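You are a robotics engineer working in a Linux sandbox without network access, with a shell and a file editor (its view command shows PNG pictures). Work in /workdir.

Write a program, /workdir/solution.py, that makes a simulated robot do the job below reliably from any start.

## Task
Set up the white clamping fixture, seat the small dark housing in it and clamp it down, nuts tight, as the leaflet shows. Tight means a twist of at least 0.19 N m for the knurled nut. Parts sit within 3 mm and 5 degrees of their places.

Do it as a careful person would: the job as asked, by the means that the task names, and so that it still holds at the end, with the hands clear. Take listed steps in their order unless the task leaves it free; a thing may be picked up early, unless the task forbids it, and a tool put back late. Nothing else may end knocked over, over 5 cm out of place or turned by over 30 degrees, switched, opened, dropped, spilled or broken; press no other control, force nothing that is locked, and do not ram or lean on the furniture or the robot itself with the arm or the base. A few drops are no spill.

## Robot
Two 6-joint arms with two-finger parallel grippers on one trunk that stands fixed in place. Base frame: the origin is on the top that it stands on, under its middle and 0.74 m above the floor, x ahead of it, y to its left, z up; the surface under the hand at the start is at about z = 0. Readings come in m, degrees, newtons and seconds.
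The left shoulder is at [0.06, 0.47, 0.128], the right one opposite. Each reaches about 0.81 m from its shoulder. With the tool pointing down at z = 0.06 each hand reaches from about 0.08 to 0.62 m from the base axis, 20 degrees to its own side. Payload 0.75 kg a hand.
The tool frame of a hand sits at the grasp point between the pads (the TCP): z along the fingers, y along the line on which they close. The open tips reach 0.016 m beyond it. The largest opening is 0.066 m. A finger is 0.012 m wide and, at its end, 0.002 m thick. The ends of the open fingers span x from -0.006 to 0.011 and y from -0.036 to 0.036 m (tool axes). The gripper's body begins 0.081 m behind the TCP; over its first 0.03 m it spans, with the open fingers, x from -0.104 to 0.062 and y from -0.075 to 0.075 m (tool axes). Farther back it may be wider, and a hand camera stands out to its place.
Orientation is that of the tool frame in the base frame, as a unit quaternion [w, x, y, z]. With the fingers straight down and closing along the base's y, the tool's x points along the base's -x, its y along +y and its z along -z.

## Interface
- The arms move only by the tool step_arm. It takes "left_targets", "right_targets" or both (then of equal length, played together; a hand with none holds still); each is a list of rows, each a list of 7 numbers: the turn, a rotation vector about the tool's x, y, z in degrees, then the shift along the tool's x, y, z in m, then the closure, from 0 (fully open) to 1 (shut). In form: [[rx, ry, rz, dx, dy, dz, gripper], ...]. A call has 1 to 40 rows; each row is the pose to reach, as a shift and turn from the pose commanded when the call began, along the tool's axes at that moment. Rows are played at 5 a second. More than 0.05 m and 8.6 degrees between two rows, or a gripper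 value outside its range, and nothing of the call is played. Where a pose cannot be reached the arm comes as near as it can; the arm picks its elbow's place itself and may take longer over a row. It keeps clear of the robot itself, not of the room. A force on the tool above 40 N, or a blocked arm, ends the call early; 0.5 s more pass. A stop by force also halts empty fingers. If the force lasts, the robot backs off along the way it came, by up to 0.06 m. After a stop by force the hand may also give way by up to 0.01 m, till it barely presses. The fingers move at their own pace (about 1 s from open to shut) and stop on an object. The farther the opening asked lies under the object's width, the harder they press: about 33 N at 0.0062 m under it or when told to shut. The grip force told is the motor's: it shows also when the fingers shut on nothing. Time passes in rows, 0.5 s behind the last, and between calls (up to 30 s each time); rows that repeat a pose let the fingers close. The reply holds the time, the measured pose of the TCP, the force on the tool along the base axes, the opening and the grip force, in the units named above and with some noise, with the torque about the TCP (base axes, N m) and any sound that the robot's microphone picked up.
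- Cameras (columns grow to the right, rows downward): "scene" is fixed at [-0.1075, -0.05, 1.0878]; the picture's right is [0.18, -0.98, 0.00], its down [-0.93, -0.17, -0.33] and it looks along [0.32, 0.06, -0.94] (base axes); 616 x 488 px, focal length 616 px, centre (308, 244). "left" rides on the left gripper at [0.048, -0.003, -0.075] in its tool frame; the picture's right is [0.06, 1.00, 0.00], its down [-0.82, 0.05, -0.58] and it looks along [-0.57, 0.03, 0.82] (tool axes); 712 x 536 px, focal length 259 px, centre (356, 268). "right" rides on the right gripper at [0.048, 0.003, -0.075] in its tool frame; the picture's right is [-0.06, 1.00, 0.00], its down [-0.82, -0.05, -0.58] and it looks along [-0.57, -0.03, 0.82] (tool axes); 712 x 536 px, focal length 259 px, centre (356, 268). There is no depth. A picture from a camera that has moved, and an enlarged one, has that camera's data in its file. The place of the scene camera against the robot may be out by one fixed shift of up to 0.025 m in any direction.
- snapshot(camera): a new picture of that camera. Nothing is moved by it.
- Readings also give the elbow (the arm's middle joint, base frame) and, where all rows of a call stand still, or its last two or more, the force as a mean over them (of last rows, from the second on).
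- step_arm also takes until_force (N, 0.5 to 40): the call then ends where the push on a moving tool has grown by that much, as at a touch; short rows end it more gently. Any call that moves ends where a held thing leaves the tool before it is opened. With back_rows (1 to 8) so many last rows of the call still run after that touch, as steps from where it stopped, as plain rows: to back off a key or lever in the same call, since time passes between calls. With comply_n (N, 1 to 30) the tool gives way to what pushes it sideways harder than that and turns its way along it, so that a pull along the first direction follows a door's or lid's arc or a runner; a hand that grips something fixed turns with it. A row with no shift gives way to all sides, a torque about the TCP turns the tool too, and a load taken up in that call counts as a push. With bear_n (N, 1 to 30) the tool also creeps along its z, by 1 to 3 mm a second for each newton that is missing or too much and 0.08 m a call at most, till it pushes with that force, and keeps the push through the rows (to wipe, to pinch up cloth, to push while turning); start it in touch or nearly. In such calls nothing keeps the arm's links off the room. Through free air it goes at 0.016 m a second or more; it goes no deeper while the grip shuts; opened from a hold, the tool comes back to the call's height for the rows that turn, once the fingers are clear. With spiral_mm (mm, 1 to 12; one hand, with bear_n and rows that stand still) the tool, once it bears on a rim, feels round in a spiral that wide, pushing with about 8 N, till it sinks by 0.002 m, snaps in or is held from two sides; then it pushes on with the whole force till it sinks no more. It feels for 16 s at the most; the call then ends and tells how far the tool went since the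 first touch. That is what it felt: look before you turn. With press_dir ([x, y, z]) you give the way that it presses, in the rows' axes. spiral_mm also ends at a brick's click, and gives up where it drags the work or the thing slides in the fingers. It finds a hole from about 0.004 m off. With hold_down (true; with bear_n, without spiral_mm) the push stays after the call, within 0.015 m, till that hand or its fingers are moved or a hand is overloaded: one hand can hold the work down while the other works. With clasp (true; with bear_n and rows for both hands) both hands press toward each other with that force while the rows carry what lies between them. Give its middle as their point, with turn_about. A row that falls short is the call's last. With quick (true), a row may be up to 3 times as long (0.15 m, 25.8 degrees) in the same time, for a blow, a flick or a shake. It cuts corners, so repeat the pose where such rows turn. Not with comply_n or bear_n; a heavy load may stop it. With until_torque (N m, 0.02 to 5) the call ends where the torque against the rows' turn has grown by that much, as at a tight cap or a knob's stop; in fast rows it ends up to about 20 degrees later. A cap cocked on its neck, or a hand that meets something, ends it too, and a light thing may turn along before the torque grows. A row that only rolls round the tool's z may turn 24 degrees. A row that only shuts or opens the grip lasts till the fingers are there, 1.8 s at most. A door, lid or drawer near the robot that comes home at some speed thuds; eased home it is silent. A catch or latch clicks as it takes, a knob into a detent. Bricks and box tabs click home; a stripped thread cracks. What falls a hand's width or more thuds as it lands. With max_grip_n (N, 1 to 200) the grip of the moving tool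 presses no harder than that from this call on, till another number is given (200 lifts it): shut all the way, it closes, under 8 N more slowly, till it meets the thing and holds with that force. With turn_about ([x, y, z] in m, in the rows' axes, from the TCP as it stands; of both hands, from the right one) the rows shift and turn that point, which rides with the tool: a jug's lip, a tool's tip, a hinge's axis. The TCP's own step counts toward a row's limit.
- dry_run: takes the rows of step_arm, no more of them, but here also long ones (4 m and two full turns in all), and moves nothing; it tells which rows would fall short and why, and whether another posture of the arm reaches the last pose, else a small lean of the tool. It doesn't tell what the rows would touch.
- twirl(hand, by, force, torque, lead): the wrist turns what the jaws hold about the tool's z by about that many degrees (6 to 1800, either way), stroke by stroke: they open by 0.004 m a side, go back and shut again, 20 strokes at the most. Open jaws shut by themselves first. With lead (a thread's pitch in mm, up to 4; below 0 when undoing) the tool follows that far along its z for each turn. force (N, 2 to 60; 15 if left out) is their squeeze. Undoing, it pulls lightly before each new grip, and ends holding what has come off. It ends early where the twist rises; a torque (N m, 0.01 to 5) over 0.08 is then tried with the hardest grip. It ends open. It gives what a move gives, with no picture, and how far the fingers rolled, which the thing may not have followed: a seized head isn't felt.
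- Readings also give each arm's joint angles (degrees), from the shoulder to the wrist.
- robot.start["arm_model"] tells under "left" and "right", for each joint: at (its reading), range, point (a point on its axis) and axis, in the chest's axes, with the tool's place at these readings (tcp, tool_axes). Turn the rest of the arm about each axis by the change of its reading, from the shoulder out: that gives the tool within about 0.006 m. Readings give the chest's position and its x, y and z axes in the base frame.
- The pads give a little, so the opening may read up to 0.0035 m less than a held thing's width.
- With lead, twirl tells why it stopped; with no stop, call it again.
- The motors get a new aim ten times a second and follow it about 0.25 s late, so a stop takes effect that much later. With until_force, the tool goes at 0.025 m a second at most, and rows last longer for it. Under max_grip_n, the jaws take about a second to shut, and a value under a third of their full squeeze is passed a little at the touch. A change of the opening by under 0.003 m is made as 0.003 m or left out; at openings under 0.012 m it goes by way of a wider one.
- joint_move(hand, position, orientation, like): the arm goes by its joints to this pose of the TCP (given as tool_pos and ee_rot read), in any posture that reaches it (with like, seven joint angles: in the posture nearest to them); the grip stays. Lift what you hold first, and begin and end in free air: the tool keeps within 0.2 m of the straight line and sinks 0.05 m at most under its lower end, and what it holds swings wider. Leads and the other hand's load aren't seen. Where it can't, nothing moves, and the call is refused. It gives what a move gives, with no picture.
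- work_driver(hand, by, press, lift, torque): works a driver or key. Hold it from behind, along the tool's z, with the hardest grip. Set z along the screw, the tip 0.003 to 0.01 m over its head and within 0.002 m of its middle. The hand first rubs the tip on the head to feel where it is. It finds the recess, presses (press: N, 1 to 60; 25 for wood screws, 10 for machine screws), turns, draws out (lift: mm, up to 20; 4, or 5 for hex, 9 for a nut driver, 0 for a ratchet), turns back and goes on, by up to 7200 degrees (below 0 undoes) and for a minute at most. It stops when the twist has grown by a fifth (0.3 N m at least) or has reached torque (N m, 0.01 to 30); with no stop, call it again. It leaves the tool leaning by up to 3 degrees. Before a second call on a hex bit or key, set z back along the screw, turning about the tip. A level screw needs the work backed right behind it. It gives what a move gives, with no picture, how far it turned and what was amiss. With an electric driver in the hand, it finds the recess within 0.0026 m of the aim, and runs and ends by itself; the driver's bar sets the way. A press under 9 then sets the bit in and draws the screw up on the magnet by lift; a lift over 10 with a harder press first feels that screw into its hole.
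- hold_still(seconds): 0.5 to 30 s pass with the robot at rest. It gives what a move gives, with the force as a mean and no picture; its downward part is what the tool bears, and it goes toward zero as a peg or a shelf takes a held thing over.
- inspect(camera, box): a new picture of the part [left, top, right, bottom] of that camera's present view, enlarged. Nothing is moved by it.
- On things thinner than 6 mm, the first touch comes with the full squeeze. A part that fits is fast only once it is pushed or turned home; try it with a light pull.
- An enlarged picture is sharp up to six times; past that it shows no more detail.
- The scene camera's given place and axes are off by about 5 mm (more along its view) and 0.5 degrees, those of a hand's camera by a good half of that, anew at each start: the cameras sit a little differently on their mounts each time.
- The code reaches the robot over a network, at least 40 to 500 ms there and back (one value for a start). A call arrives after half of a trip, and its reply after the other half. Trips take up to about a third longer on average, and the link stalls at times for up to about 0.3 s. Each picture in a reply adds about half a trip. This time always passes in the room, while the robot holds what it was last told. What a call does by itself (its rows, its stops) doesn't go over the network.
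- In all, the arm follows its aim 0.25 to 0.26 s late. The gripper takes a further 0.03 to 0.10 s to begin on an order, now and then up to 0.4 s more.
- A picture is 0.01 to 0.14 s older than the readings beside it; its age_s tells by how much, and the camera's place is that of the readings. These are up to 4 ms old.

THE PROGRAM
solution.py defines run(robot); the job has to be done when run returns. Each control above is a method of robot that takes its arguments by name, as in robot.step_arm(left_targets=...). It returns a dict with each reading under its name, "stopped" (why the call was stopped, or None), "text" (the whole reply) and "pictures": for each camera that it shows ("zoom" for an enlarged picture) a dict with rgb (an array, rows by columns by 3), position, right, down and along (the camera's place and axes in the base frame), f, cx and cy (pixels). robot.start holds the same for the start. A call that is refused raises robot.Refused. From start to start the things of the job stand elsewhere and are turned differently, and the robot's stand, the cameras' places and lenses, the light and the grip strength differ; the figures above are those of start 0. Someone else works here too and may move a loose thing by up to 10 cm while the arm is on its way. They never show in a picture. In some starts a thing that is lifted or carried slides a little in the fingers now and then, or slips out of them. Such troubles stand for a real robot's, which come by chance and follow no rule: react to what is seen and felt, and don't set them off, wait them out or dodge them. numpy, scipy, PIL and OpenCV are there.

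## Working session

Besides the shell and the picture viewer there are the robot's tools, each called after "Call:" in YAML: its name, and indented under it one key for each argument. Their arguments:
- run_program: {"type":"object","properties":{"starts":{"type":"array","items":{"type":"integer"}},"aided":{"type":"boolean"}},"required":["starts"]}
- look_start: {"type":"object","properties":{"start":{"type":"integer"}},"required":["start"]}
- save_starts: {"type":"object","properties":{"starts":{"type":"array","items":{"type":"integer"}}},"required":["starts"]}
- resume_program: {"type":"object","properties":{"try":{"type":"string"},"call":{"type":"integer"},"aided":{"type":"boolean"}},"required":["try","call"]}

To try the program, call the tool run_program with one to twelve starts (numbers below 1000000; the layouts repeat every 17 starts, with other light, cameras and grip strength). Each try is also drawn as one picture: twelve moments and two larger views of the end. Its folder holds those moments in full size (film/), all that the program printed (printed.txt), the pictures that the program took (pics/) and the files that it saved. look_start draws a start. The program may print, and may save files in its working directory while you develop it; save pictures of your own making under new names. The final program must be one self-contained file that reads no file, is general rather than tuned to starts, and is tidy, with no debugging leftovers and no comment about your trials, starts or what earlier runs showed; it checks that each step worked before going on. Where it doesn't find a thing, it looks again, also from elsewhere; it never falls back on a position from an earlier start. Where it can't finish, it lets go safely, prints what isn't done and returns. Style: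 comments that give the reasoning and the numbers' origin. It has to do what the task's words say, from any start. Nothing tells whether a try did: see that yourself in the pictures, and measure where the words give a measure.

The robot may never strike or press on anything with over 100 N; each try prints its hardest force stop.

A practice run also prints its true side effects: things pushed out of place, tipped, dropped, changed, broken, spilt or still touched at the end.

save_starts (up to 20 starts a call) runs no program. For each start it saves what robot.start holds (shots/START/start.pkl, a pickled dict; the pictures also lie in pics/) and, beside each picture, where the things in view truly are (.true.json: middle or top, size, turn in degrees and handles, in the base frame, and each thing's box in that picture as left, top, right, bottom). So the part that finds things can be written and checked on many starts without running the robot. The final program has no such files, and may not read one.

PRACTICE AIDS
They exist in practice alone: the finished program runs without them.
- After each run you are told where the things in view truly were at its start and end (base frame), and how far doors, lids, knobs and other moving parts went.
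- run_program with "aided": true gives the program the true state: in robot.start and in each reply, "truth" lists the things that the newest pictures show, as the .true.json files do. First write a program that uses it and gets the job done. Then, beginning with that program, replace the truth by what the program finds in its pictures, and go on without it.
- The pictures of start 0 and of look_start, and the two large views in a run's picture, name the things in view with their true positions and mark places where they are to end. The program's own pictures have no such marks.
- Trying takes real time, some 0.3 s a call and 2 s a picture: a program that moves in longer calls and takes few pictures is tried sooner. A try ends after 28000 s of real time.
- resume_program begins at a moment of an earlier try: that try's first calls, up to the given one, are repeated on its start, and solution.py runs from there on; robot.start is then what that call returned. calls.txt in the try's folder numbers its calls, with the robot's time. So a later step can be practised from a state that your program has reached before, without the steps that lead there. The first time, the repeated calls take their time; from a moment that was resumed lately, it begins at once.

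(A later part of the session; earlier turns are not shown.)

Call:
run_program:
  starts: [17,18,19,20,21,22,23,26,29,31,32,33]
  aided: true

```text
start 17: the program ran to its end; ended at 2121 s after 1021 calls; force stops 4, the hardest at 57 N; side effects: none; picture: runs/023_start17/film.png
truly, at the start (base frame, m): locating cup middle [0.271, 0.327, 0.015], turned 95.0 degrees; nose pad middle [0.4, 0.095, 0.024], turned -90.0 degrees; small axle housing middle [0.309, -0.322, 0.068], turned 0.0 degrees; brass packing piece middle [0.189, -0.07, 0.003], turned -98.0 degrees; vee saddle middle [0.077, 0.241, 0.012], turned 179.0 degrees; clamp bar middle [0.449, -0.327, 0.006], turned 39.0 degrees; brass packing piece middle [0.273, 0.108, 0.008], turned -107.0 degrees; vee saddle middle [0.184, 0.217, 0.012], turned 9.0 degrees; clamp bar middle [0.122, -0.142, 0.006], turned -57.0 degrees; thick washer middle [0.066, -0.043, 0.003], turned -148.0 degrees; thick washer middle [0.167, 0.138, 0.003], turned -97.0 degrees; thick washer middle [0.226, -0.017, 0.003], turned -70.0 degrees; thick washer middle [0.129, 0.008, 0.003], turned -179.0 degrees; knurled nut middle [0.409, -0.057, 0.01], turned 175.0 degrees; knurled nut middle [0.08, 0.026, 0.01], turned -115.0 degrees; knurled nut middle [0.176, -0.374, 0.01], turned -140.0 degrees
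truly, at the end (base frame, m): locating cup middle [0.312, -0.169, 0.026], turned 168.0 degrees; small axle housing middle [0.319, -0.163, 0.087], turned -90.0 degrees; brass packing piece middle [0.32, -0.083, 0.092], turned -90.0 degrees; vee saddle middle [0.32, -0.239, 0.107], turned 90.0 degrees; clamp bar middle [0.32, -0.083, 0.15], turned 90.0 degrees; brass packing piece middle [0.32, -0.239, 0.092], turned 90.0 degrees; vee saddle middle [0.319, -0.083, 0.107], turned 90.0 degrees; thick washer middle [0.291, -0.083, 0.159], turned -68.0 degrees; thick washer middle [0.348, -0.084, 0.158], turned -68.0 degrees; knurled nut middle [0.291, -0.083, 0.171], turned 66.0 degrees; knurled nut middle [0.142, 0.06, 0.012], turned 18.0 degrees; knurled nut middle [0.349, -0.083, 0.171], turned 148.0 degrees; pinion gear middle [0.295, -0.521, 0.024], turned 180.0 degrees; pinion gear middle [0.37, -0.521, 0.024], turned 180.0 degrees; dowel middle [0.31, -0.635, 0.016], turned -90.0 degrees; side gear middle [0.21, -0.61, 0.012], turned -90.0 degrees
[251] Trying again: the vee saddle is not where it was seen.
[469] Trying again: the thick washer has turned in the fingers.
[644] Trying again: the knurled nut is not where it was seen.
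[665] Trying again: the left arm stopped: stopped in row 38 (left hand): the force on the tool passed its limit at 40 N (the readings are from after the stop); the commanded pose is now the measured one.
[669] Trying again: the left arm stopped: stopped in row 31 (left hand): the force on the tool passed its limit at 42 N (the readings are from after the stop); the commanded pose is now the measured one.
[673] Trying again: the left arm stopped: stopped in row 8 (left hand): the force on the tool passed its limit at 46 N (the readings are from after the stop); the commanded pose is now the measured one.
[678] Trying again: the left arm stopped: stopped in row 3 (left hand): the force on the tool passed its limit at 57 N (the readings are from after the stop); the commanded pose is now the measured one.
[684] Trying again: the knurled nut is not where it was seen.
[717] Trying again: the knurled nut is not where it was seen.
[809] Trying again: the knurled nut slipped out of the hand (stopped in row 6 (left hand): the held thing left the tool; the commanded pose is now the measured one).
[870] Trying again: the right hand can not get at the knurled nut.
[872] Trying again: no way to bring a knurled nut to its place.
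[936] Trying again: the right hand can not get at the knurled nut.
[938] Trying again: no way to bring a knurled nut to its place.
[1002] Trying again: the right hand can not get at the knurled nut.
[1004] Trying again: no way to bring a knurled nut to its place.
[1018] Giving up: the knurled nut is not where it was seen. Not done: put on a knurled nut; tighten the nuts; take the hands away.

start 18: the program ran to its end; ended at 5789 s after 3662 calls; force stops 0; side effects: none; picture: runs/023_start18/film.png
truly, at the start (base frame, m): locating cup middle [0.113, 0.151, 0.015], turned 89.0 degrees; nose pad middle [0.35, 0.095, 0.024], turned -90.0 degrees; small axle housing middle [0.259, -0.322, 0.068], turned 0.0 degrees; brass packing piece middle [0.25, 0.019, 0.011], turned -105.0 degrees; vee saddle middle [0.236, 0.236, 0.012], turned 103.0 degrees; clamp bar middle [0.373, -0.186, 0.006], turned 1.0 degrees; brass packing piece middle [0.243, 0.085, 0.011], turned -87.0 degrees; vee saddle middle [0.025, 0.12, 0.012], turned 154.0 degrees; clamp bar middle [-0.002, -0.338, 0.006], turned -83.0 degrees; thick washer middle [0.101, 0.058, 0.003], turned 10.0 degrees; thick washer middle [0.248, 0.144, 0.003], turned 126.0 degrees; thick washer middle [0.121, -0.219, 0.003], turned -73.0 degrees; thick washer middle [0.151, -0.091, 0.003], turned -44.0 degrees; knurled nut middle [0.005, -0.129, 0.01], turned 161.0 degrees; knurled nut middle [0.359, 0.197, 0.01], turned -126.0 degrees; knurled nut middle [0.152, -0.159, 0.01], turned 44.0 degrees
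truly, at the end (base frame, m): locating cup middle [0.262, -0.169, 0.025], turned -121.0 degrees; small axle housing middle [0.27, -0.163, 0.087], turned -89.0 degrees; brass packing piece middle [0.27, -0.083, 0.092], turned -90.0 degrees; vee saddle middle [0.27, -0.083, 0.107], turned -90.0 degrees; clamp bar middle [0.269, -0.083, 0.15], turned 90.0 degrees; brass packing piece middle [0.271, -0.239, 0.092], turned -90.0 degrees; vee saddle middle [0.271, -0.239, 0.107], turned 90.0 degrees; clamp bar middle [0.27, -0.239, 0.15], turned -91.0 degrees; thick washer middle [0.24, -0.239, 0.158], turned 63.0 degrees; thick washer middle [0.298, -0.24, 0.158], turned 108.0 degrees; thick washer middle [0.299, -0.083, 0.158], turned -86.0 degrees; thick washer middle [0.241, -0.083, 0.158], turned -130.0 degrees; knurled nut middle [0.241, -0.239, 0.17], turned 21.0 degrees; knurled nut middle [0.241, -0.083, 0.17], turned -15.0 degrees; knurled nut middle [0.299, -0.083, 0.17], turned -57.0 degrees; knurled nut middle [0.299, -0.239, 0.17], turned 20.0 degrees
[56] Trying again: no way to bring a locating cup to its place.
[72] Trying again: the locating cup is not where it was seen.
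[483] Trying again: the thick washer has turned in the fingers.
[539] Trying again: the thick washer is not where it was seen.
[592] Trying again: the thick washer has turned in the fingers.
[675] Trying again: the knurled nut is not where it was seen.
[1194] Trying again: the nuts do not get tight.
[1531] Trying again: the nuts do not get tight.
[1889] Trying again: the nuts do not get tight.
[2257] Trying again: the nuts do not get tight.
[2591] Trying again: the nuts do not get tight.
[2950] Trying again: the nuts do not get tight.
[3301] Trying again: the nuts do not get tight.
[3659] Giving up: the nuts do not get tight. Not done: tighten the nuts; take the hands away.

start 19: the program ran to its end; ended at 1328 s after 701 calls; force stops 0; side effects: none; picture: runs/023_start19/film.png
truly, at the start (base frame, m): locating cup middle [0.206, -0.048, 0.015], turned -134.0 degrees; nose pad middle [0.45, 0.095, 0.024], turned -90.0 degrees; small axle housing middle [0.359, -0.322, 0.068], turned 0.0 degrees; brass packing piece middle [0.374, 0.005, 0.007], turned -80.0 degrees; vee saddle middle [0.1, 0.056, 0.012], turned -26.0 degrees; clamp bar middle [0.171, -0.312, 0.006], turned -151.0 degrees; brass packing piece middle [0.372, 0.083, 0.01], turned -91.0 degrees; vee saddle middle [0.346, 0.195, 0.012], turned 172.0 degrees; clamp bar middle [0.246, -0.437, 0.006], turned -25.0 degrees; thick washer middle [0.486, 0.168, 0.003], turned 76.0 degrees; thick washer middle [0.086, -0.017, 0.003], turned -130.0 degrees; thick washer middle [0.231, -0.288, 0.003], turned -65.0 degrees; thick washer middle [0.154, 0.13, 0.003], turned 19.0 degrees; knurled nut middle [0.229, 0.201, 0.01], turned -18.0 degrees; knurled nut middle [0.257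, -0.119, 0.01], turned 177.0 degrees; knurled nut middle [0.272, 0.124, 0.01], turned -98.0 degrees
truly, at the end (base frame, m): locating cup middle [0.362, -0.169, 0.026], turned 45.0 degrees; nose pad middle [0.362, -0.169, 0.026], turned -48.0 degrees; small axle housing middle [0.359, -0.322, 0.068], turned 0.0 degrees; brass packing piece middle [0.169, -0.222, 0.007], turned -103.0 degrees; vee saddle middle [0.1, 0.056, 0.012], turned -26.0 degrees; clamp bar middle [0.171, -0.312, 0.006], turned -151.0 degrees; brass packing piece middle [0.37, -0.083, 0.092], turned -90.0 degrees; vee saddle middle [0.346, 0.195, 0.012], turned 172.0 degrees; clamp bar middle [0.246, -0.437, 0.006], turned -25.0 degrees; thick washer middle [0.486, 0.168, 0.003], turned 76.0 degrees; thick washer middle [0.086, -0.017, 0.003], turned -130.0 degrees; thick washer middle [0.231, -0.288, 0.003], turned -65.0 degrees; thick washer middle [0.154, 0.13, 0.003], turned 19.0 degrees; knurled nut middle [0.229, 0.201, 0.01], turned -18.0 degrees; knurled nut middle [0.257, -0.119, 0.01], turned 177.0 degrees; knurled nut middle [0.272, 0.124, 0.01], turned -98.0 degrees
[286] Trying again: no grip of the packing piece suits its place.
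[349] Trying again: no grip of the packing piece suits its place.
[410] Trying again: no grip of the packing piece suits its place.
[476] Trying again: no grip of the packing piece suits its place.
[540] Trying again: no grip of the packing piece suits its place.
[600] Trying again: no grip of the packing piece suits its place.
[661] Trying again: no grip of the packing piece suits its place.
[698] Giving up: the packing piece is not where it was seen. Not done: put on a packing piece; put on a vee saddle (2 times); make room round the housing; put on a housing; put on a clamp bar (2 times); put on a thick washer (4 times); put on a knurled nut (4 times); tighten the nuts; take the hands away.

start 20: the program ran to its end; ended at 1312 s after 550 calls; force stops 0; side effects: none; picture: runs/023_start20/film.png
truly, at the start (base frame, m): locating cup middle [0.174, 0.196, 0.015], turned 34.0 degrees; nose pad middle [0.45, 0.195, 0.024], turned -90.0 degrees; small axle housing middle [0.374, -0.298, 0.06], turned -33.0 degrees; brass packing piece middle [0.342, 0.136, 0.011], turned -75.0 degrees; vee saddle middle [0.23, -0.028, 0.012], turned -122.0 degrees; clamp bar middle [0.172, 0.095, 0.006], turned 141.0 degrees; brass packing piece middle [0.325, 0.226, 0.003], turned -68.0 degrees; vee saddle middle [0.111, 0.291, 0.012], turned 19.0 degrees; clamp bar middle [0.245, -0.11, 0.006], turned -98.0 degrees; thick washer middle [0.376, 0.282, 0.003], turned 111.0 degrees; thick washer middle [0.499, 0.297, 0.003], turned -152.0 degrees; thick washer middle [0.387, 0.077, 0.003], turned 4.0 degrees; thick washer middle [0.429, 0.307, 0.003], turned -132.0 degrees; knurled nut middle [0.229, -0.204, 0.01], turned 18.0 degrees; knurled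 nut middle [0.179, -0.18, 0.01], turned 179.0 degrees; knurled nut middle [0.212, -0.316, 0.01], turned 67.0 degrees
truly, at the end (base frame, m): locating cup middle [0.362, -0.069, 0.026], turned -115.0 degrees; nose pad middle [0.362, -0.069, 0.026], turned 27.0 degrees; small axle housing middle [0.374, -0.298, 0.06], turned -33.0 degrees; brass packing piece middle [0.342, 0.136, 0.011], turned -75.0 degrees; vee saddle middle [0.23, -0.028, 0.012], turned -122.0 degrees; clamp bar middle [0.172, 0.095, 0.006], turned 141.0 degrees; brass packing piece middle [0.325, 0.226, 0.003], turned -68.0 degrees; vee saddle middle [0.111, 0.291, 0.012], turned 19.0 degrees; clamp bar middle [0.245, -0.11, 0.006], turned -98.0 degrees; thick washer middle [0.376, 0.282, 0.003], turned 111.0 degrees; thick washer middle [0.499, 0.297, 0.003], turned -152.0 degrees; thick washer middle [0.387, 0.077, 0.003], turned 4.0 degrees; thick washer middle [0.429, 0.307, 0.003], turned -132.0 degrees; knurled nut middle [0.229, -0.204, 0.01], turned 18.0 degrees; knurled nut middle [0.179, -0.18, 0.01], turned 179.0 degrees; knurled nut middle [0.212, -0.316, 0.01], turned 67.0 degrees
[106] Trying again: the nose pad slipped out of the hand (stopped in row 5 (right hand): the held thing left the tool; the commanded pose is now the measured one).
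[163] Trying again: no way to bring a nose pad to its place.
[227] Trying again: no way to bring a nose pad to its place.
[291] Trying again: no way to bring a nose pad to its place.
[355] Trying again: no way to bring a nose pad to its place.
[419] Trying again: no way to bring a nose pad to its place.
[483] Trying again: no way to bring a nose pad to its place.
[547] Giving up: no way to bring a nose pad to its place. Not done: put on a nose pad; put on a packing piece (2 times); put on a vee saddle (2 times); make room round the housing; put on a housing; put on a clamp bar (2 times); put on a thick washer (4 times); put on a knurled nut (4 times); tighten the nuts; take the hands away.

start 21: the program ran to its end; ended at 735 s after 389 calls; force stops 0; side effects: none; picture: runs/023_start21/film.png
truly, at the start (base frame, m): locating cup middle [0.243, -0.055, 0.015], turned 127.0 degrees; nose pad middle [0.45, 0.145, 0.024], turned -90.0 degrees; small axle housing middle [0.359, -0.272, 0.068], turned 0.0 degrees; brass packing piece middle [0.352, 0.095, 0.011], turned -89.0 degrees; vee saddle middle [0.476, -0.153, 0.012], turned 160.0 degrees; clamp bar middle [0.203, -0.198, 0.006], turned 162.0 degrees; brass packing piece middle [0.302, 0.142, 0.008], turned -99.0 degrees; vee saddle middle [0.402, 0.23, 0.012], turned 31.0 degrees; clamp bar middle [0.261, -0.158, 0.006], turned 18.0 degrees; thick washer middle [0.273, 0.031, 0.003], turned 60.0 degrees; thick washer middle [0.402, 0.049, 0.003], turned 29.0 degrees; thick washer middle [0.173, 0.193, 0.003], turned -146.0 degrees; thick washer middle [0.167, 0.011, 0.003], turned -165.0 degrees; knurled nut middle [0.48, -0.004, 0.01], turned -71.0 degrees; knurled nut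 middle [0.09, 0.079, 0.01], turned 124.0 degrees; knurled nut middle [0.296, 0.197, 0.01], turned -37.0 degrees
truly, at the end (base frame, m): locating cup middle [0.362, -0.119, 0.026], turned -145.0 degrees; nose pad middle [0.362, -0.119, 0.026], turned 66.0 degrees; small axle housing middle [0.37, -0.115, 0.09], turned -90.0 degrees; brass packing piece middle [0.371, -0.189, 0.092], turned -90.0 degrees; vee saddle middle [0.37, -0.034, 0.114], turned 90.0 degrees; clamp bar middle [0.37, -0.033, 0.156], turned -90.0 degrees; brass packing piece middle [0.31, 0.174, 0.003], turned -102.0 degrees; vee saddle middle [0.371, -0.189, 0.107], turned -90.0 degrees; clamp bar middle [0.37, -0.034, 0.095], turned 90.0 degrees; thick washer middle [0.273, 0.031, 0.003], turned 60.0 degrees; thick washer middle [0.402, 0.049, 0.003], turned 29.0 degrees; thick washer middle [0.173, 0.193, 0.003], turned -146.0 degrees; thick washer middle [0.167, 0.011, 0.003], turned -165.0 degrees; knurled nut middle [0.48, -0.004, 0.01], turned -71.0 degrees; knurled nut middle [0.09, 0.079, 0.01], turned 124.0 degrees; knurled nut middle [0.296, 0.197, 0.01], turned -38.0 degrees
[269] Trying again: the fingers shut to 0 mm on the clamp bar.
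[274] Trying again: the clamp bar is not where it was seen.
[314] Trying again: the clamp bar is not where it was seen.
[335] Trying again: the clamp bar is not where it was seen.
[361] Trying again: the clamp bar is not where it was seen.
[366] Trying again: the clamp bar is not where it was seen.
[379] Trying again: no place to put the clamp bar down.
[380] Trying again: no place to put the clamp bar down.
[381] Trying again: no place to put the clamp bar down.
[382] Giving up: no place to put the clamp bar down. Not done: put on a clamp bar; put on a thick washer (4 times); put on a knurled nut (4 times); tighten the nuts; take the hands away.
[383] Trying again: no place to put the clamp bar down.
[384] The hands are not clear: no place to put the clamp bar down.
[386] Trying again: the clamp bar slipped out of the hand (None).

start 22: the program ran to its end; ended at 1187 s after 586 calls; force stops 0; side effects: none; picture: runs/023_start22/film.png
truly, at the start (base frame, m): locating cup middle [0.224, 0.228, 0.015], turned -108.0 degrees; nose pad middle [0.45, 0.145, 0.024], turned -90.0 degrees; small axle housing middle [0.359, -0.272, 0.068], turned 0.0 degrees; brass packing piece middle [0.352, 0.077, 0.011], turned -80.0 degrees; vee saddle middle [0.43, 0.245, 0.012], turned -89.0 degrees; clamp bar middle [0.121, -0.285, 0.006], turned -106.0 degrees; brass packing piece middle [0.345, 0.159, 0.007], turned -85.0 degrees; vee saddle middle [0.153, 0.127, 0.012], turned -139.0 degrees; clamp bar middle [0.248, -0.107, 0.006], turned -169.0 degrees; thick washer middle [0.24, 0.053, 0.003], turned 94.0 degrees; thick washer middle [0.313, 0.293, 0.003], turned 9.0 degrees; thick washer middle [0.234, -0.021, 0.003], turned 64.0 degrees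; thick washer middle [0.187, 0.34, 0.003], turned 0.0 degrees; knurled nut middle [0.117, -0.175, 0.01], turned 75.0 degrees; knurled nut middle [0.476, -0.181, 0.01], turned 152.0 degrees; knurled nut middle [0.496, -0.089, 0.01], turned 42.0 degrees
truly, at the end (base frame, m): locating cup middle [0.362, -0.12, 0.026], turned -107.0 degrees; nose pad middle [0.362, -0.12, 0.026], turned -67.0 degrees; small axle housing middle [0.359, -0.272, 0.068], turned 0.0 degrees; brass packing piece middle [0.37, -0.034, 0.092], turned -90.0 degrees; vee saddle middle [0.43, 0.245, 0.012], turned -89.0 degrees; clamp bar middle [0.121, -0.285, 0.006], turned -106.0 degrees; brass packing piece middle [0.165, -0.238, 0.007], turned -109.0 degrees; vee saddle middle [0.153, 0.127, 0.012], turned -139.0 degrees; clamp bar middle [0.248, -0.107, 0.006], turned -169.0 degrees; thick washer middle [0.24, 0.053, 0.003], turned 94.0 degrees; thick washer middle [0.313, 0.293, 0.003], turned 9.0 degrees; thick washer middle [0.234, -0.021, 0.003], turned 64.0 degrees; thick washer middle [0.187, 0.34, 0.003], turned 0.0 degrees; knurled nut middle [0.117, -0.175, 0.01], turned 75.0 degrees; knurled nut middle [0.476, -0.181, 0.01], turned 152.0 degrees; knurled nut middle [0.496, -0.089, 0.01], turned 42.0 degrees
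[228] Trying again: no grip of the packing piece suits its place.
[291] Trying again: no grip of the packing piece suits its place.
[296] Trying again: the packing piece is not where it was seen.
[314] Trying again: the packing piece is not where it was seen.
[389] Trying again: the packing piece is not where it was seen.
[445] Trying again: the packing piece is not where it was seen.
[532] Trying again: the packing piece is not where it was seen.
[583] Giving up: the packing piece is not where it was seen. Not done: put on a packing piece; put on a vee saddle (2 times); make room round the housing; put on a housing; put on a clamp bar (2 times); put on a thick washer (4 times); put on a knurled nut (4 times); tighten the nuts; take the hands away.

start 23: the program ran to its end; ended at 1042 s after 475 calls; force stops 0; side effects: none; picture: runs/023_start23/film.png
truly, at the start (base frame, m): locating cup middle [0.264, 0.277, 0.015], turned 113.0 degrees; nose pad middle [0.4, 0.145, 0.024], turned -90.0 degrees; small axle housing middle [0.309, -0.272, 0.068], turned 0.0 degrees; brass packing piece middle [0.286, 0.052, 0.003], turned -89.0 degrees; vee saddle middle [0.167, 0.117, 0.012], turned 11.0 degrees; clamp bar middle [0.084, -0.327, 0.006], turned 124.0 degrees; brass packing piece middle [0.303, 0.099, 0.011], turned -97.0 degrees; vee saddle middle [0.366, 0.249, 0.012], turned 97.0 degrees; clamp bar middle [0.112, -0.157, 0.006], turned -77.0 degrees; thick washer middle [0.091, 0.226, 0.003], turned -164.0 degrees; thick washer middle [0.212, -0.04, 0.003], turned -83.0 degrees; thick washer middle [0.202, 0.046, 0.003], turned -125.0 degrees; thick washer middle [0.029, 0.118, 0.003], turned 77.0 degrees; knurled nut middle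 [0.174, -0.278, 0.01], turned 45.0 degrees; knurled nut middle [0.237, 0.168, 0.01], turned -100.0 degrees; knurled nut middle [0.146, -0.034, 0.01], turned 163.0 degrees
truly, at the end (base frame, m): locating cup middle [0.312, -0.119, 0.026], turned -67.0 degrees; nose pad middle [0.312, -0.12, 0.026], turned 67.0 degrees; small axle housing middle [0.32, -0.115, 0.09], turned -90.0 degrees; vee saddle middle [0.32, -0.034, 0.114], turned -90.0 degrees; clamp bar middle [0.464, -0.274, 0.007], turned 83.0 degrees; brass packing piece middle [0.303, 0.099, 0.011], turned -97.0 degrees; vee saddle middle [0.321, -0.189, 0.107], turned -90.0 degrees; clamp bar middle [0.32, -0.033, 0.095], turned -90.0 degrees; thick washer middle [0.091, 0.226, 0.003], turned -164.0 degrees; thick washer middle [0.212, -0.04, 0.003], turned -83.0 degrees; thick washer middle [0.202, 0.046, 0.003], turned -125.0 degrees; thick washer middle [0.029, 0.118, 0.003], turned 77.0 degrees; knurled nut middle [0.174, -0.278, 0.01], turned 45.0 degrees; knurled nut middle [0.237, 0.168, 0.01], turned -100.0 degrees; knurled nut middle [0.146, -0.034, 0.01], turned 163.0 degrees; knurled nut middle [0.448, -0.038, 0.01], turned -172.0 degrees
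[122] Trying again: the packing piece slipped out of the hand (stopped in row 5 (right hand): the held thing left the tool; the commanded pose is now the measured one).
[245] Trying again: the vee saddle slipped out of the hand (stopped in row 30 (right hand): the held thing left the tool; the commanded pose is now the measured one).
[260] Trying again: the vee saddle is not where it was seen.
[313] Trying again: the clamp bar is not where it was seen.
[372] Trying again: the right arm stopped: row 4 (row 4: the arm would meet the robot's body; short by 0.005 m and 0.0 degrees).
[378] Trying again: the right arm stopped: row 3 (row 3: the arm would meet the robot's body; short by 0.005 m and 0.0 degrees).
[387] Trying again: the fingers shut to 0 mm on the clamp bar.
[394] Trying again: the right arm stopped: row 5 (row 5: the arm would meet the robot's body; short by 0.005 m and 0.0 degrees).
[419] Trying again: the clamp bar slipped out of the hand (stopped in row 3 (right hand): the held thing left the tool; the commanded pose is now the measured one).
[467] Trying again: no place to put the clamp bar down.
[468] Giving up: no place to put the clamp bar down. Not done: put on a clamp bar (2 times); put on a thick washer (4 times); put on a knurled nut (4 times); tighten the nuts; take the hands away.
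[469] Trying again: no place to put the clamp bar down.
[470] The hands are not clear: no place to put the clamp bar down.
[472] Trying again: the clamp bar slipped out of the hand (None).

start 26: the program ran to its end; ended at 6015 s after 3502 calls; force stops 0; side effects: none; picture: runs/023_start26/film.png
truly, at the start (base frame, m): locating cup middle [0.17, 0.121, 0.015], turned -166.0 degrees; nose pad middle [0.45, 0.095, 0.024], turned -90.0 degrees; small axle housing middle [0.359, -0.322, 0.068], turned 0.0 degrees; brass packing piece middle [0.316, 0.035, 0.01], turned -84.0 degrees; vee saddle middle [0.458, -0.2, 0.012], turned -12.0 degrees; clamp bar middle [0.233, -0.218, 0.006], turned -22.0 degrees; brass packing piece middle [0.296, 0.082, 0.008], turned -88.0 degrees; vee saddle middle [0.304, -0.017, 0.012], turned -71.0 degrees; clamp bar middle [0.194, -0.113, 0.006], turned -103.0 degrees; thick washer middle [0.265, -0.083, 0.003], turned 110.0 degrees; thick washer middle [0.054, 0.168, 0.003], turned 121.0 degrees; thick washer middle [0.252, 0.174, 0.003], turned -110.0 degrees; thick washer middle [0.314, 0.134, 0.003], turned 58.0 degrees; knurled nut middle [0.116, -0.103, 0.01], turned -35.0 degrees; knurled nut middle [0.099, -0.344, 0.01], turned 139.0 degrees; knurled nut middle [0.283, -0.411, 0.01], turned -121.0 degrees
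truly, at the end (base frame, m): locating cup middle [0.362, -0.17, 0.026], turned -2.0 degrees; nose pad middle [0.362, -0.17, 0.025], turned -23.0 degrees; small axle housing middle [0.37, -0.163, 0.087], turned -89.0 degrees; brass packing piece middle [0.37, -0.239, 0.092], turned -90.0 degrees; vee saddle middle [0.371, -0.239, 0.107], turned 90.0 degrees; clamp bar middle [0.37, -0.239, 0.15], turned -91.0 degrees; brass packing piece middle [0.37, -0.083, 0.092], turned -89.0 degrees; vee saddle middle [0.37, -0.084, 0.107], turned -90.0 degrees; clamp bar middle [0.37, -0.083, 0.149], turned -91.0 degrees; thick washer middle [0.34, -0.239, 0.158], turned 111.0 degrees; thick washer middle [0.398, -0.24, 0.159], turned -94.0 degrees; thick washer middle [0.341, -0.083, 0.158], turned 33.0 degrees; knurled nut middle [0.399, -0.239, 0.171], turned 2.0 degrees; knurled nut middle [0.341, -0.239, 0.17], turned 10.0 degrees; knurled nut middle [0.341, -0.083, 0.17], turned -152.0 degrees; knurled nut middle [0.399, -0.083, 0.17], turned -68.0 degrees
[606] Trying again: the knurled nut has turned in the fingers.
[1001] Trying again: the nuts do not get tight.
[1353] Trying again: the nuts do not get tight.
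[1701] Trying again: the nuts do not get tight.
[2038] Trying again: the nuts do not get tight.
[2399] Trying again: the nuts do not get tight.
[2763] Trying again: the nuts do not get tight.
[3123] Trying again: the nuts do not get tight.
[3499] Giving up: the nuts do not get tight. Not done: tighten the nuts; take the hands away.

start 29: the program ran to its end; ended at 2250 s after 1091 calls; force stops 1, the hardest at 41 N; side effects: none; picture: runs/023_start29/film.png
truly, at the start (base frame, m): locating cup middle [0.455, 0.301, 0.015], turned -94.0 degrees; nose pad middle [0.45, 0.195, 0.024], turned -90.0 degrees; small axle housing middle [0.359, -0.222, 0.068], turned 0.0 degrees; brass packing piece middle [0.297, 0.111, 0.003], turned -109.0 degrees; vee saddle middle [0.172, 0.032, 0.012], turned 23.0 degrees; clamp bar middle [0.157, -0.161, 0.006], turned 30.0 degrees; brass packing piece middle [0.277, 0.18, 0.003], turned -63.0 degrees; vee saddle middle [0.292, 0.291, 0.012], turned 119.0 degrees; clamp bar middle [0.116, -0.258, 0.006], turned 135.0 degrees; thick washer middle [0.212, 0.205, 0.003], turned 91.0 degrees; thick washer middle [0.113, 0.009, 0.003], turned 128.0 degrees; thick washer middle [0.15, 0.31, 0.003], turned 157.0 degrees; thick washer middle [0.414, 0.37, 0.003], turned 51.0 degrees; knurled nut middle [0.04, 0.203, 0.01], turned -78.0 degrees; knurled nut middle [0.238, -0.153, 0.01], turned -140.0 degrees; knurled nut middle [0.267, -0.033, 0.01], turned 12.0 degrees
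truly, at the end (base frame, m): locating cup middle [0.362, -0.07, 0.026], turned -126.0 degrees; small axle housing middle [0.37, -0.063, 0.087], turned -89.0 degrees; brass packing piece middle [0.37, -0.139, 0.092], turned 90.0 degrees; vee saddle middle [0.371, -0.139, 0.107], turned -90.0 degrees; clamp bar middle [0.37, 0.017, 0.149], turned 89.0 degrees; brass packing piece middle [0.37, 0.016, 0.092], turned 90.0 degrees; vee saddle middle [0.369, 0.017, 0.107], turned -90.0 degrees; clamp bar middle [0.37, -0.139, 0.15], turned 90.0 degrees; thick washer middle [0.399, 0.016, 0.158], turned 95.0 degrees; thick washer middle [0.341, -0.139, 0.158], turned 35.0 degrees; thick washer middle [0.399, -0.14, 0.159], turned 168.0 degrees; thick washer middle [0.341, 0.017, 0.158], turned 8.0 degrees; knurled nut middle [0.341, -0.139, 0.17], turned -145.0 degrees; knurled nut middle [0.341, 0.017, 0.17], turned 151.0 degrees; knurled nut middle [0.399, -0.139, 0.171], turned 44.0 degrees; knurled nut middle [0.399, 0.017, 0.17], turned 111.0 degrees
[58] Trying again: the left arm stopped: stopped in row 7 (left hand): the force on the tool passed its limit at 41 N (the readings are from after the stop); the commanded pose is now the measured one.
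[467] Trying again: the thick washer has turned in the fingers.
[628] Trying again: the knurled nut has turned in the fingers.

start 31: the program ran to its end; ended at 8924 s after 4283 calls; force stops 0; side effects: none; picture: runs/023_start31/film.png
truly, at the start (base frame, m): locating cup middle [0.332, 0.272, 0.015], turned 139.0 degrees; nose pad middle [0.45, 0.195, 0.024], turned -90.0 degrees; small axle housing middle [0.359, -0.222, 0.068], turned 0.0 degrees; brass packing piece middle [0.34, 0.142, 0.011], turned -98.0 degrees; vee saddle middle [0.238, 0.116, 0.012], turned 163.0 degrees; clamp bar middle [0.214, -0.319, 0.006], turned -147.0 degrees; brass packing piece middle [0.351, 0.192, 0.011], turned -78.0 degrees; vee saddle middle [0.556, 0.329, 0.012], turned -99.0 degrees; clamp bar middle [0.218, -0.226, 0.006], turned 151.0 degrees; thick washer middle [0.037, 0.129, 0.003], turned 129.0 degrees; thick washer middle [0.218, -0.135, 0.003], turned 179.0 degrees; thick washer middle [0.206, 0.314, 0.003], turned 87.0 degrees; thick washer middle [0.18, -0.01, 0.003], turned 142.0 degrees; knurled nut middle [0.162, 0.133, 0.01], turned -34.0 degrees; knurled nut middle [0.156, -0.096, 0.01], turned -12.0 degrees; knurled nut middle [0.489, -0.101, 0.01], turned -170.0 degrees
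truly, at the end (base frame, m): locating cup middle [0.362, -0.07, 0.026], turned 154.0 degrees; nose pad middle [0.362, -0.07, 0.025], turned -52.0 degrees; small axle housing middle [0.37, -0.064, 0.087], turned -89.0 degrees; brass packing piece middle [0.37, 0.016, 0.092], turned 90.0 degrees; vee saddle middle [0.37, 0.016, 0.107], turned 90.0 degrees; clamp bar middle [0.369, 0.017, 0.149], turned -90.0 degrees; vee saddle middle [0.371, -0.139, 0.107], turned -90.0 degrees; clamp bar middle [0.37, -0.139, 0.15], turned 89.0 degrees; thick washer middle [0.34, -0.139, 0.158], turned 77.0 degrees; thick washer middle [0.341, 0.017, 0.158], turned 166.0 degrees; thick washer middle [0.399, 0.016, 0.158], turned 18.0 degrees; knurled nut middle [0.399, 0.017, 0.17], turned -79.0 degrees; knurled nut middle [0.341, -0.139, 0.17], turned -115.0 degrees; knurled nut middle [0.399, -0.139, 0.171], turned -33.0 degrees; knurled nut middle [0.341, 0.017, 0.17], turned 136.0 degrees; side gear middle [0.26, -0.51, 0.012], turned -90.0 degrees
[1091] Trying again: the nuts do not get tight.
[1555] Trying again: the nuts do not get tight.
[2031] Trying again: the nuts do not get tight.
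[2481] Trying again: the nuts do not get tight.
[2945] Trying again: the nuts do not get tight.
[3384] Trying again: the nuts do not get tight.
[3846] Trying again: the nuts do not get tight.
[4280] Giving up: the nuts do not get tight. Not done: tighten the nuts; take the hands away.

start 32: the program ran to its end; ended at 7515 s after 3962 calls; force stops 0; side effects: none; picture: runs/023_start32/film.png
truly, at the start (base frame, m): locating cup middle [0.262, -0.037, 0.015], turned -73.0 degrees; nose pad middle [0.45, 0.195, 0.024], turned -90.0 degrees; small axle housing middle [0.359, -0.222, 0.068], turned 0.0 degrees; brass packing piece middle [0.354, 0.134, 0.011], turned -87.0 degrees; vee saddle middle [0.214, 0.076, 0.012], turned -74.0 degrees; clamp bar middle [0.321, -0.325, 0.006], turned 101.0 degrees; brass packing piece middle [0.293, 0.221, 0.003], turned -65.0 degrees; vee saddle middle [0.422, 0.275, 0.012], turned 120.0 degrees; clamp bar middle [0.122, -0.251, 0.006], turned 134.0 degrees; thick washer middle [0.108, 0.09, 0.003], turned 178.0 degrees; thick washer middle [0.219, 0.303, 0.003], turned 18.0 degrees; thick washer middle [0.166, -0.038, 0.003], turned 9.0 degrees; thick washer middle [0.227, 0.127, 0.003], turned -94.0 degrees; knurled nut middle [0.493, -0.207, 0.01], turned -161.0 degrees; knurled nut middle [0.311, 0.295, 0.01], turned -5.0 degrees; knurled nut middle [0.218, -0.113, 0.01], turned -25.0 degrees
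truly, at the end (base frame, m): locating cup middle [0.362, -0.069, 0.025], turned 62.0 degrees; small axle housing middle [0.371, -0.063, 0.087], turned -90.0 degrees; brass packing piece middle [0.371, 0.016, 0.092], turned 90.0 degrees; vee saddle middle [0.371, 0.016, 0.107], turned 90.0 degrees; clamp bar middle [0.37, 0.016, 0.15], turned 89.0 degrees; brass packing piece middle [0.37, -0.14, 0.092], turned -90.0 degrees; vee saddle middle [0.37, -0.139, 0.107], turned 90.0 degrees; clamp bar middle [0.37, -0.14, 0.15], turned 90.0 degrees; thick washer middle [0.341, -0.14, 0.158], turned -145.0 degrees; thick washer middle [0.398, 0.016, 0.158], turned 21.0 degrees; thick washer middle [0.399, -0.14, 0.158], turned -54.0 degrees; thick washer middle [0.341, 0.016, 0.158], turned -114.0 degrees; knurled nut middle [0.341, -0.139, 0.17], turned 114.0 degrees; knurled nut middle [0.399, 0.017, 0.17], turned 51.0 degrees; knurled nut middle [0.341, 0.017, 0.17], turned -134.0 degrees; knurled nut middle [0.399, -0.139, 0.17], turned -172.0 degrees
[151] Trying again: the packing piece slipped out of the hand (stopped in row 6 (left hand): the held thing left the tool; the commanded pose is now the measured one).
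[209] Trying again: the vee saddle is not where it was seen.
[560] Trying again: the fingers shut to 20 mm on a nut.
[1081] Trying again: the nuts do not get tight.
[1480] Trying again: the nuts do not get tight.
[1872] Trying again: the nuts do not get tight.
[2289] Trying again: the nuts do not get tight.
[2693] Trying again: the nuts do not get tight.
[3109] Trying again: the nuts do not get tight.
[3528] Trying again: the nuts do not get tight.
[3959] Giving up: the nuts do not get tight. Not done: tighten the nuts; take the hands away.

start 33: the program ran to its end; ended at 1252 s after 655 calls; force stops 0; side effects: none; picture: runs/023_start33/film.png
truly, at the start (base frame, m): locating cup middle [0.392, 0.3, 0.015], turned 159.0 degrees; nose pad middle [0.45, 0.195, 0.024], turned -90.0 degrees; small axle housing middle [0.405, -0.322, 0.06], turned -154.0 degrees; brass packing piece middle [0.229, 0.006, 0.003], turned -103.0 degrees; vee saddle middle [0.186, 0.11, 0.012], turned -54.0 degrees; clamp bar middle [0.177, -0.127, 0.006], turned 95.0 degrees; brass packing piece middle [0.321, 0.22, 0.003], turned -93.0 degrees; vee saddle middle [0.129, 0.019, 0.012], turned 165.0 degrees; clamp bar middle [0.135, -0.298, 0.006], turned 4.0 degrees; thick washer middle [0.258, 0.164, 0.003], turned 155.0 degrees; thick washer middle [0.161, 0.31, 0.003], turned 0.0 degrees; thick washer middle [0.217, 0.301, 0.003], turned -86.0 degrees; thick washer middle [0.154, 0.257, 0.003], turned 78.0 degrees; knurled nut middle [0.473, 0.034, 0.01], turned 98.0 degrees; knurled nut middle [0.094, 0.302, 0.01], turned 153.0 degrees; knurled nut middle [0.211, -0.222, 0.01], turned -121.0 degrees
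truly, at the end (base frame, m): locating cup middle [0.362, -0.07, 0.026], turned 97.0 degrees; small axle housing middle [0.37, -0.061, 0.09], turned -90.0 degrees; vee saddle middle [0.37, 0.017, 0.107], turned 91.0 degrees; brass packing piece middle [0.321, 0.22, 0.003], turned -93.0 degrees; vee saddle middle [0.37, -0.138, 0.114], turned 90.0 degrees; clamp bar middle [0.37, 0.017, 0.153], turned 90.0 degrees; thick washer middle [0.258, 0.164, 0.003], turned 155.0 degrees; thick washer middle [0.161, 0.31, 0.003], turned 0.0 degrees; thick washer middle [0.217, 0.301, 0.003], turned -86.0 degrees; thick washer middle [0.154, 0.257, 0.003], turned 78.0 degrees; knurled nut middle [0.473, 0.034, 0.01], turned 98.0 degrees; knurled nut middle [0.094, 0.302, 0.01], turned 153.0 degrees; knurled nut middle [0.211, -0.222, 0.01], turned -121.0 degrees; knurled nut middle [0.194, 0.172, 0.01], turned 172.0 degrees; side gear middle [0.26, -0.51, 0.012], turned -90.0 degrees; dowel middle [0.36, -0.535, 0.016], turned -90.0 degrees
[250] Trying again: the clamp bar is not where it was seen.
[323] Trying again: the clamp bar is not where it was seen.
[340] Trying again: the clamp bar is not where it was seen.
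[394] Trying again: the clamp bar is not where it was seen.
[444] Trying again: no way to bring a clamp bar to its place.
[484] Trying again: the clamp bar is not where it was seen.
[534] Trying again: no way to bring a clamp bar to its place.
[602] Trying again: the clamp bar is not where it was seen.
[652] Giving up: no way to bring a clamp bar to its place. Not done: put on a clamp bar; put on a thick washer (4 times); put on a knurled nut (4 times); tighten the nuts; take the hands away.
```

```bash
cd /workdir/dev; cat t44.py; cat show.py; cat lib.py
```

```text
from lib import *
n=0; row=[]
for name,k,r in load(sys.argv[1]):
    n=r.get('n',n)
    if name=='note:step': row.append(k)
    if name=='note:stroke' and k['stopped']: print('   stop at',round(k['z'],2),'M',round(k['M'],2),'gap',k['gap'])
    if name=='note:nut':
        if row: print(n,'nut',k['k'],'fr %.2f'%row[0]['friction'],'tw',' '.join('%.0f'%(100*s['twist']) for s in row),'| spin %.0f/%.0f'%(row[-1]['spin'],row[-1]['angle']),'gap',' '.join('%.1f'%s['gap'] for s in row[-2:]),'yaw',row[0]['yaw'],row[-1]['yaw'],'F',row[-1]['F'])
        else: print(n,'nut',k['k'],'z %.1f'%k['z'],k['bears'])
        row=[]
from lib import *
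# show.py run [first last] : a compact account of a run's notes
def f(v,s=MM,n=1): return '('+','.join(f'{x/s:.{n}f}' for x in np.ravel(v))+')'
def dd(d): return f(d[:3],DEG)+f(d[3:])
def main(d,a=0,b=10**9,only=None):
    L=load(d); n=0; truth=[]; t=0
    for name,k,r in L:
        if 'n' in r: n=r['n']
        if r.get('truth'): truth=r['truth']
        t=r.get('time',t)
        if not a<=n<=b: continue
        s=None; tag=name[5:]
        if only and tag not in only and name not in only: continue
        if tag=='pick': s=f"{k['kind']} moved {dd(difference(k['after'],k['before']))} at {f(place(k['after']),n=0)} slant {slant(k['tool'])/DEG:.0f}"
        elif tag=='grip': s=f"{k['kind']} off {dd(difference(k['got'],k['want']))} gap {k['gap']/MM:.1f} F {k['force']} {k.get('F')}"
        elif tag=='load': s=f"{k['kind']} change {dd(difference(k['after'],k['before']))} sup {k['support']:.2f} gap {k['gap']/MM:.1f}"
        elif tag=='aim': s=f"{k['kind']} local {dd(difference(k['local'],k['fixture']))} sup {k['support']:.2f} n {k['points']}"
        elif tag in('enter','seated'): s=f"{k['kind']} short {k['short']/MM:.1f} off {dd(k['off'])} F {k['force']}"
        elif tag=='confirm': s=f"{k['kind']} sup {k['support']:.2f} err {dd(k['error'])} n {k['points']}"
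        elif tag=='trim': s=f(k['error'][0],DEG,2)+f(k['error'][1:],MM,2)
        elif tag=='plan': s=f"{k['kind']} {k['side']} cost {k['cost']:.1f} relay {k['relay']:.1f} slant {k['slant']/DEG:.0f}"
        elif tag=='print': s=k['text'][:200]
        elif tag=='checkpoint': s=f"{k['tag']} left {k['left']} t {t}"
        elif tag=='lag' and only: s=f"{k['side']} missed {f(k['missed'],DEG,2)}"
        elif tag=='found' and only: s=f"{k['kind']} {f(place(k['T']),n=0)} tilt {tilt(k['T'])/DEG:.0f} sup {k['support']:.2f} match {k['match']:.2f}"
        elif name.startswith('note:') and tag not in('lag','found','view','cal','stock','fingers'): s=' '.join(f'{a}={np.round(v,3) if not isinstance(v,(str,bool,type(None))) else v}' for a,v in k.items())
        elif r.get('stopped'): tag=name; s=r['stopped']
        if s: print(n,tag,s)
if __name__=='__main__':
    A=sys.argv[1:]; main(A[0],int(A[1]) if len(A)>1 else 0,int(A[2]) if len(A)>2 else 10**9,A[3:] or None)
import sys; sys.path.insert(0,'/workdir/dev')
from util import *
import types, glob, json, time
def note(*a,**k): pass
def checkpoint(*a,**k): pass
for f in sorted(glob.glob('/workdir/src/*.py')): exec(compile(open(f).read(),f,'exec'))
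np.set_printoptions(suppress=True,linewidth=170,precision=3)
def shot(s):
    st=pickle.load(open(f'/workdir/shots/{s}/start.pkl','rb')); T={}
    for c in ('scene','left','right'):
        for t in json.load(open(f'/workdir/shots/{s}/pics/000_{c}.true.json'))['things']: T[(t['name'],tuple(t['centre']))]=t
    return st,list(T.values())
def draw(v,shape,T,im=None,col=(0,255,0),sp=4):
    im=v.rgb.copy() if im is None else im
    for u in shape.edge_points(v,T,sp)[1]: cv2.circle(im,tuple(np.round(u*16).astype(int)),10,col,-1,cv2.LINE_AA,4)
    return im
def views_of(d):
    """(meta, picture) for every picture that has a view note"""
    L=load(d); out=[]; last=None
    for n,k,r in L:
        if r['pictures'] and n!='start': last=list(r['pictures'].values())[0]; last['truth']=r.get('truth'); last['n']=r.get('n')
        if n=='note:view': out.append((k,last))
    st=L[0][2]
    for p in st['pictures'].values(): img(p)
    return L,st,out
def mkview(B,k,p):
    img(p); v=View(p,k['T'],B.mats[k['side']])
    if k['side']!='scene': v.ignore(finger_shape(k['gap']),k['tool'],1.2*MM/.1*v.f)
    return v
TRUTH={'locating cup':CUP,'nose pad':PAD,'small axle housing':HOUSING,'brass packing piece':PACKING,'vee saddle':SADDLE,'clamp bar':BAR,'thick washer':WASHER,'knurled nut':NUT}
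def true_pose(t):
    k=TRUTH[t['name']]; yaw=t['yaw']+(90 if k in (PACKING,SADDLE,BAR) else 0)
    return pose(rot(Z,yaw*DEG),np.array(t['centre'])-[0,0,k.height/2])
def anchored(run,s):
    """views of a stage-1 run with cameras anchored at the true fixture"""
    import os
    c=f'/workdir/tmp/anch_{run}_{s}.pkl'
    L,st,V=views_of(f'{run}_start{s}'); B=Bench(Link(types.SimpleNamespace(start=st))); tr=shot(s%17)[1]
    F=pose(p=np.array([t for t in tr if t['name']=='nose pad'][0]['centre'])*[1,1,0]+[-.08,-.257,0]); B.fixture=F
    vs=[mkview(B,*x) for x in V[2:]]
    if os.path.exists(c): Ts=pickle.load(open(c,'rb'))
    else:
        T=F@inverse(find_fixture(vs[0],F).T)@vs[0].T
        for v in vs[:10]: v.T=T
        f=fit_shape(FIXTURE,vs[1:10],F,[.02]*6,(8,5,3,2)); T=F@inverse(f.T)@T
        Ts=[T]*10+[F@inverse(find_fixture(v,F).T)@v.T for v in vs[10:]]; pickle.dump(Ts,open(c,'wb'))
    for v,T in zip(vs,Ts): v.T=T
    return B,vs,tr
def view_at(d,ns):
    L,st,V=views_of(d); B=Bench(Link(types.SimpleNamespace(start=st)))
    out={p['n']:(mkview(B,k,p),k,p.get('truth')) for k,p in V if p['n'] in ns}
    return [out[n] for n in ns]
def notes(d,tag):
    n=0; out=[]
    for name,k,r in load(d):
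        n=r.get('n',n)
        if name=='note:'+tag: out.append((n,k))
    return out
```

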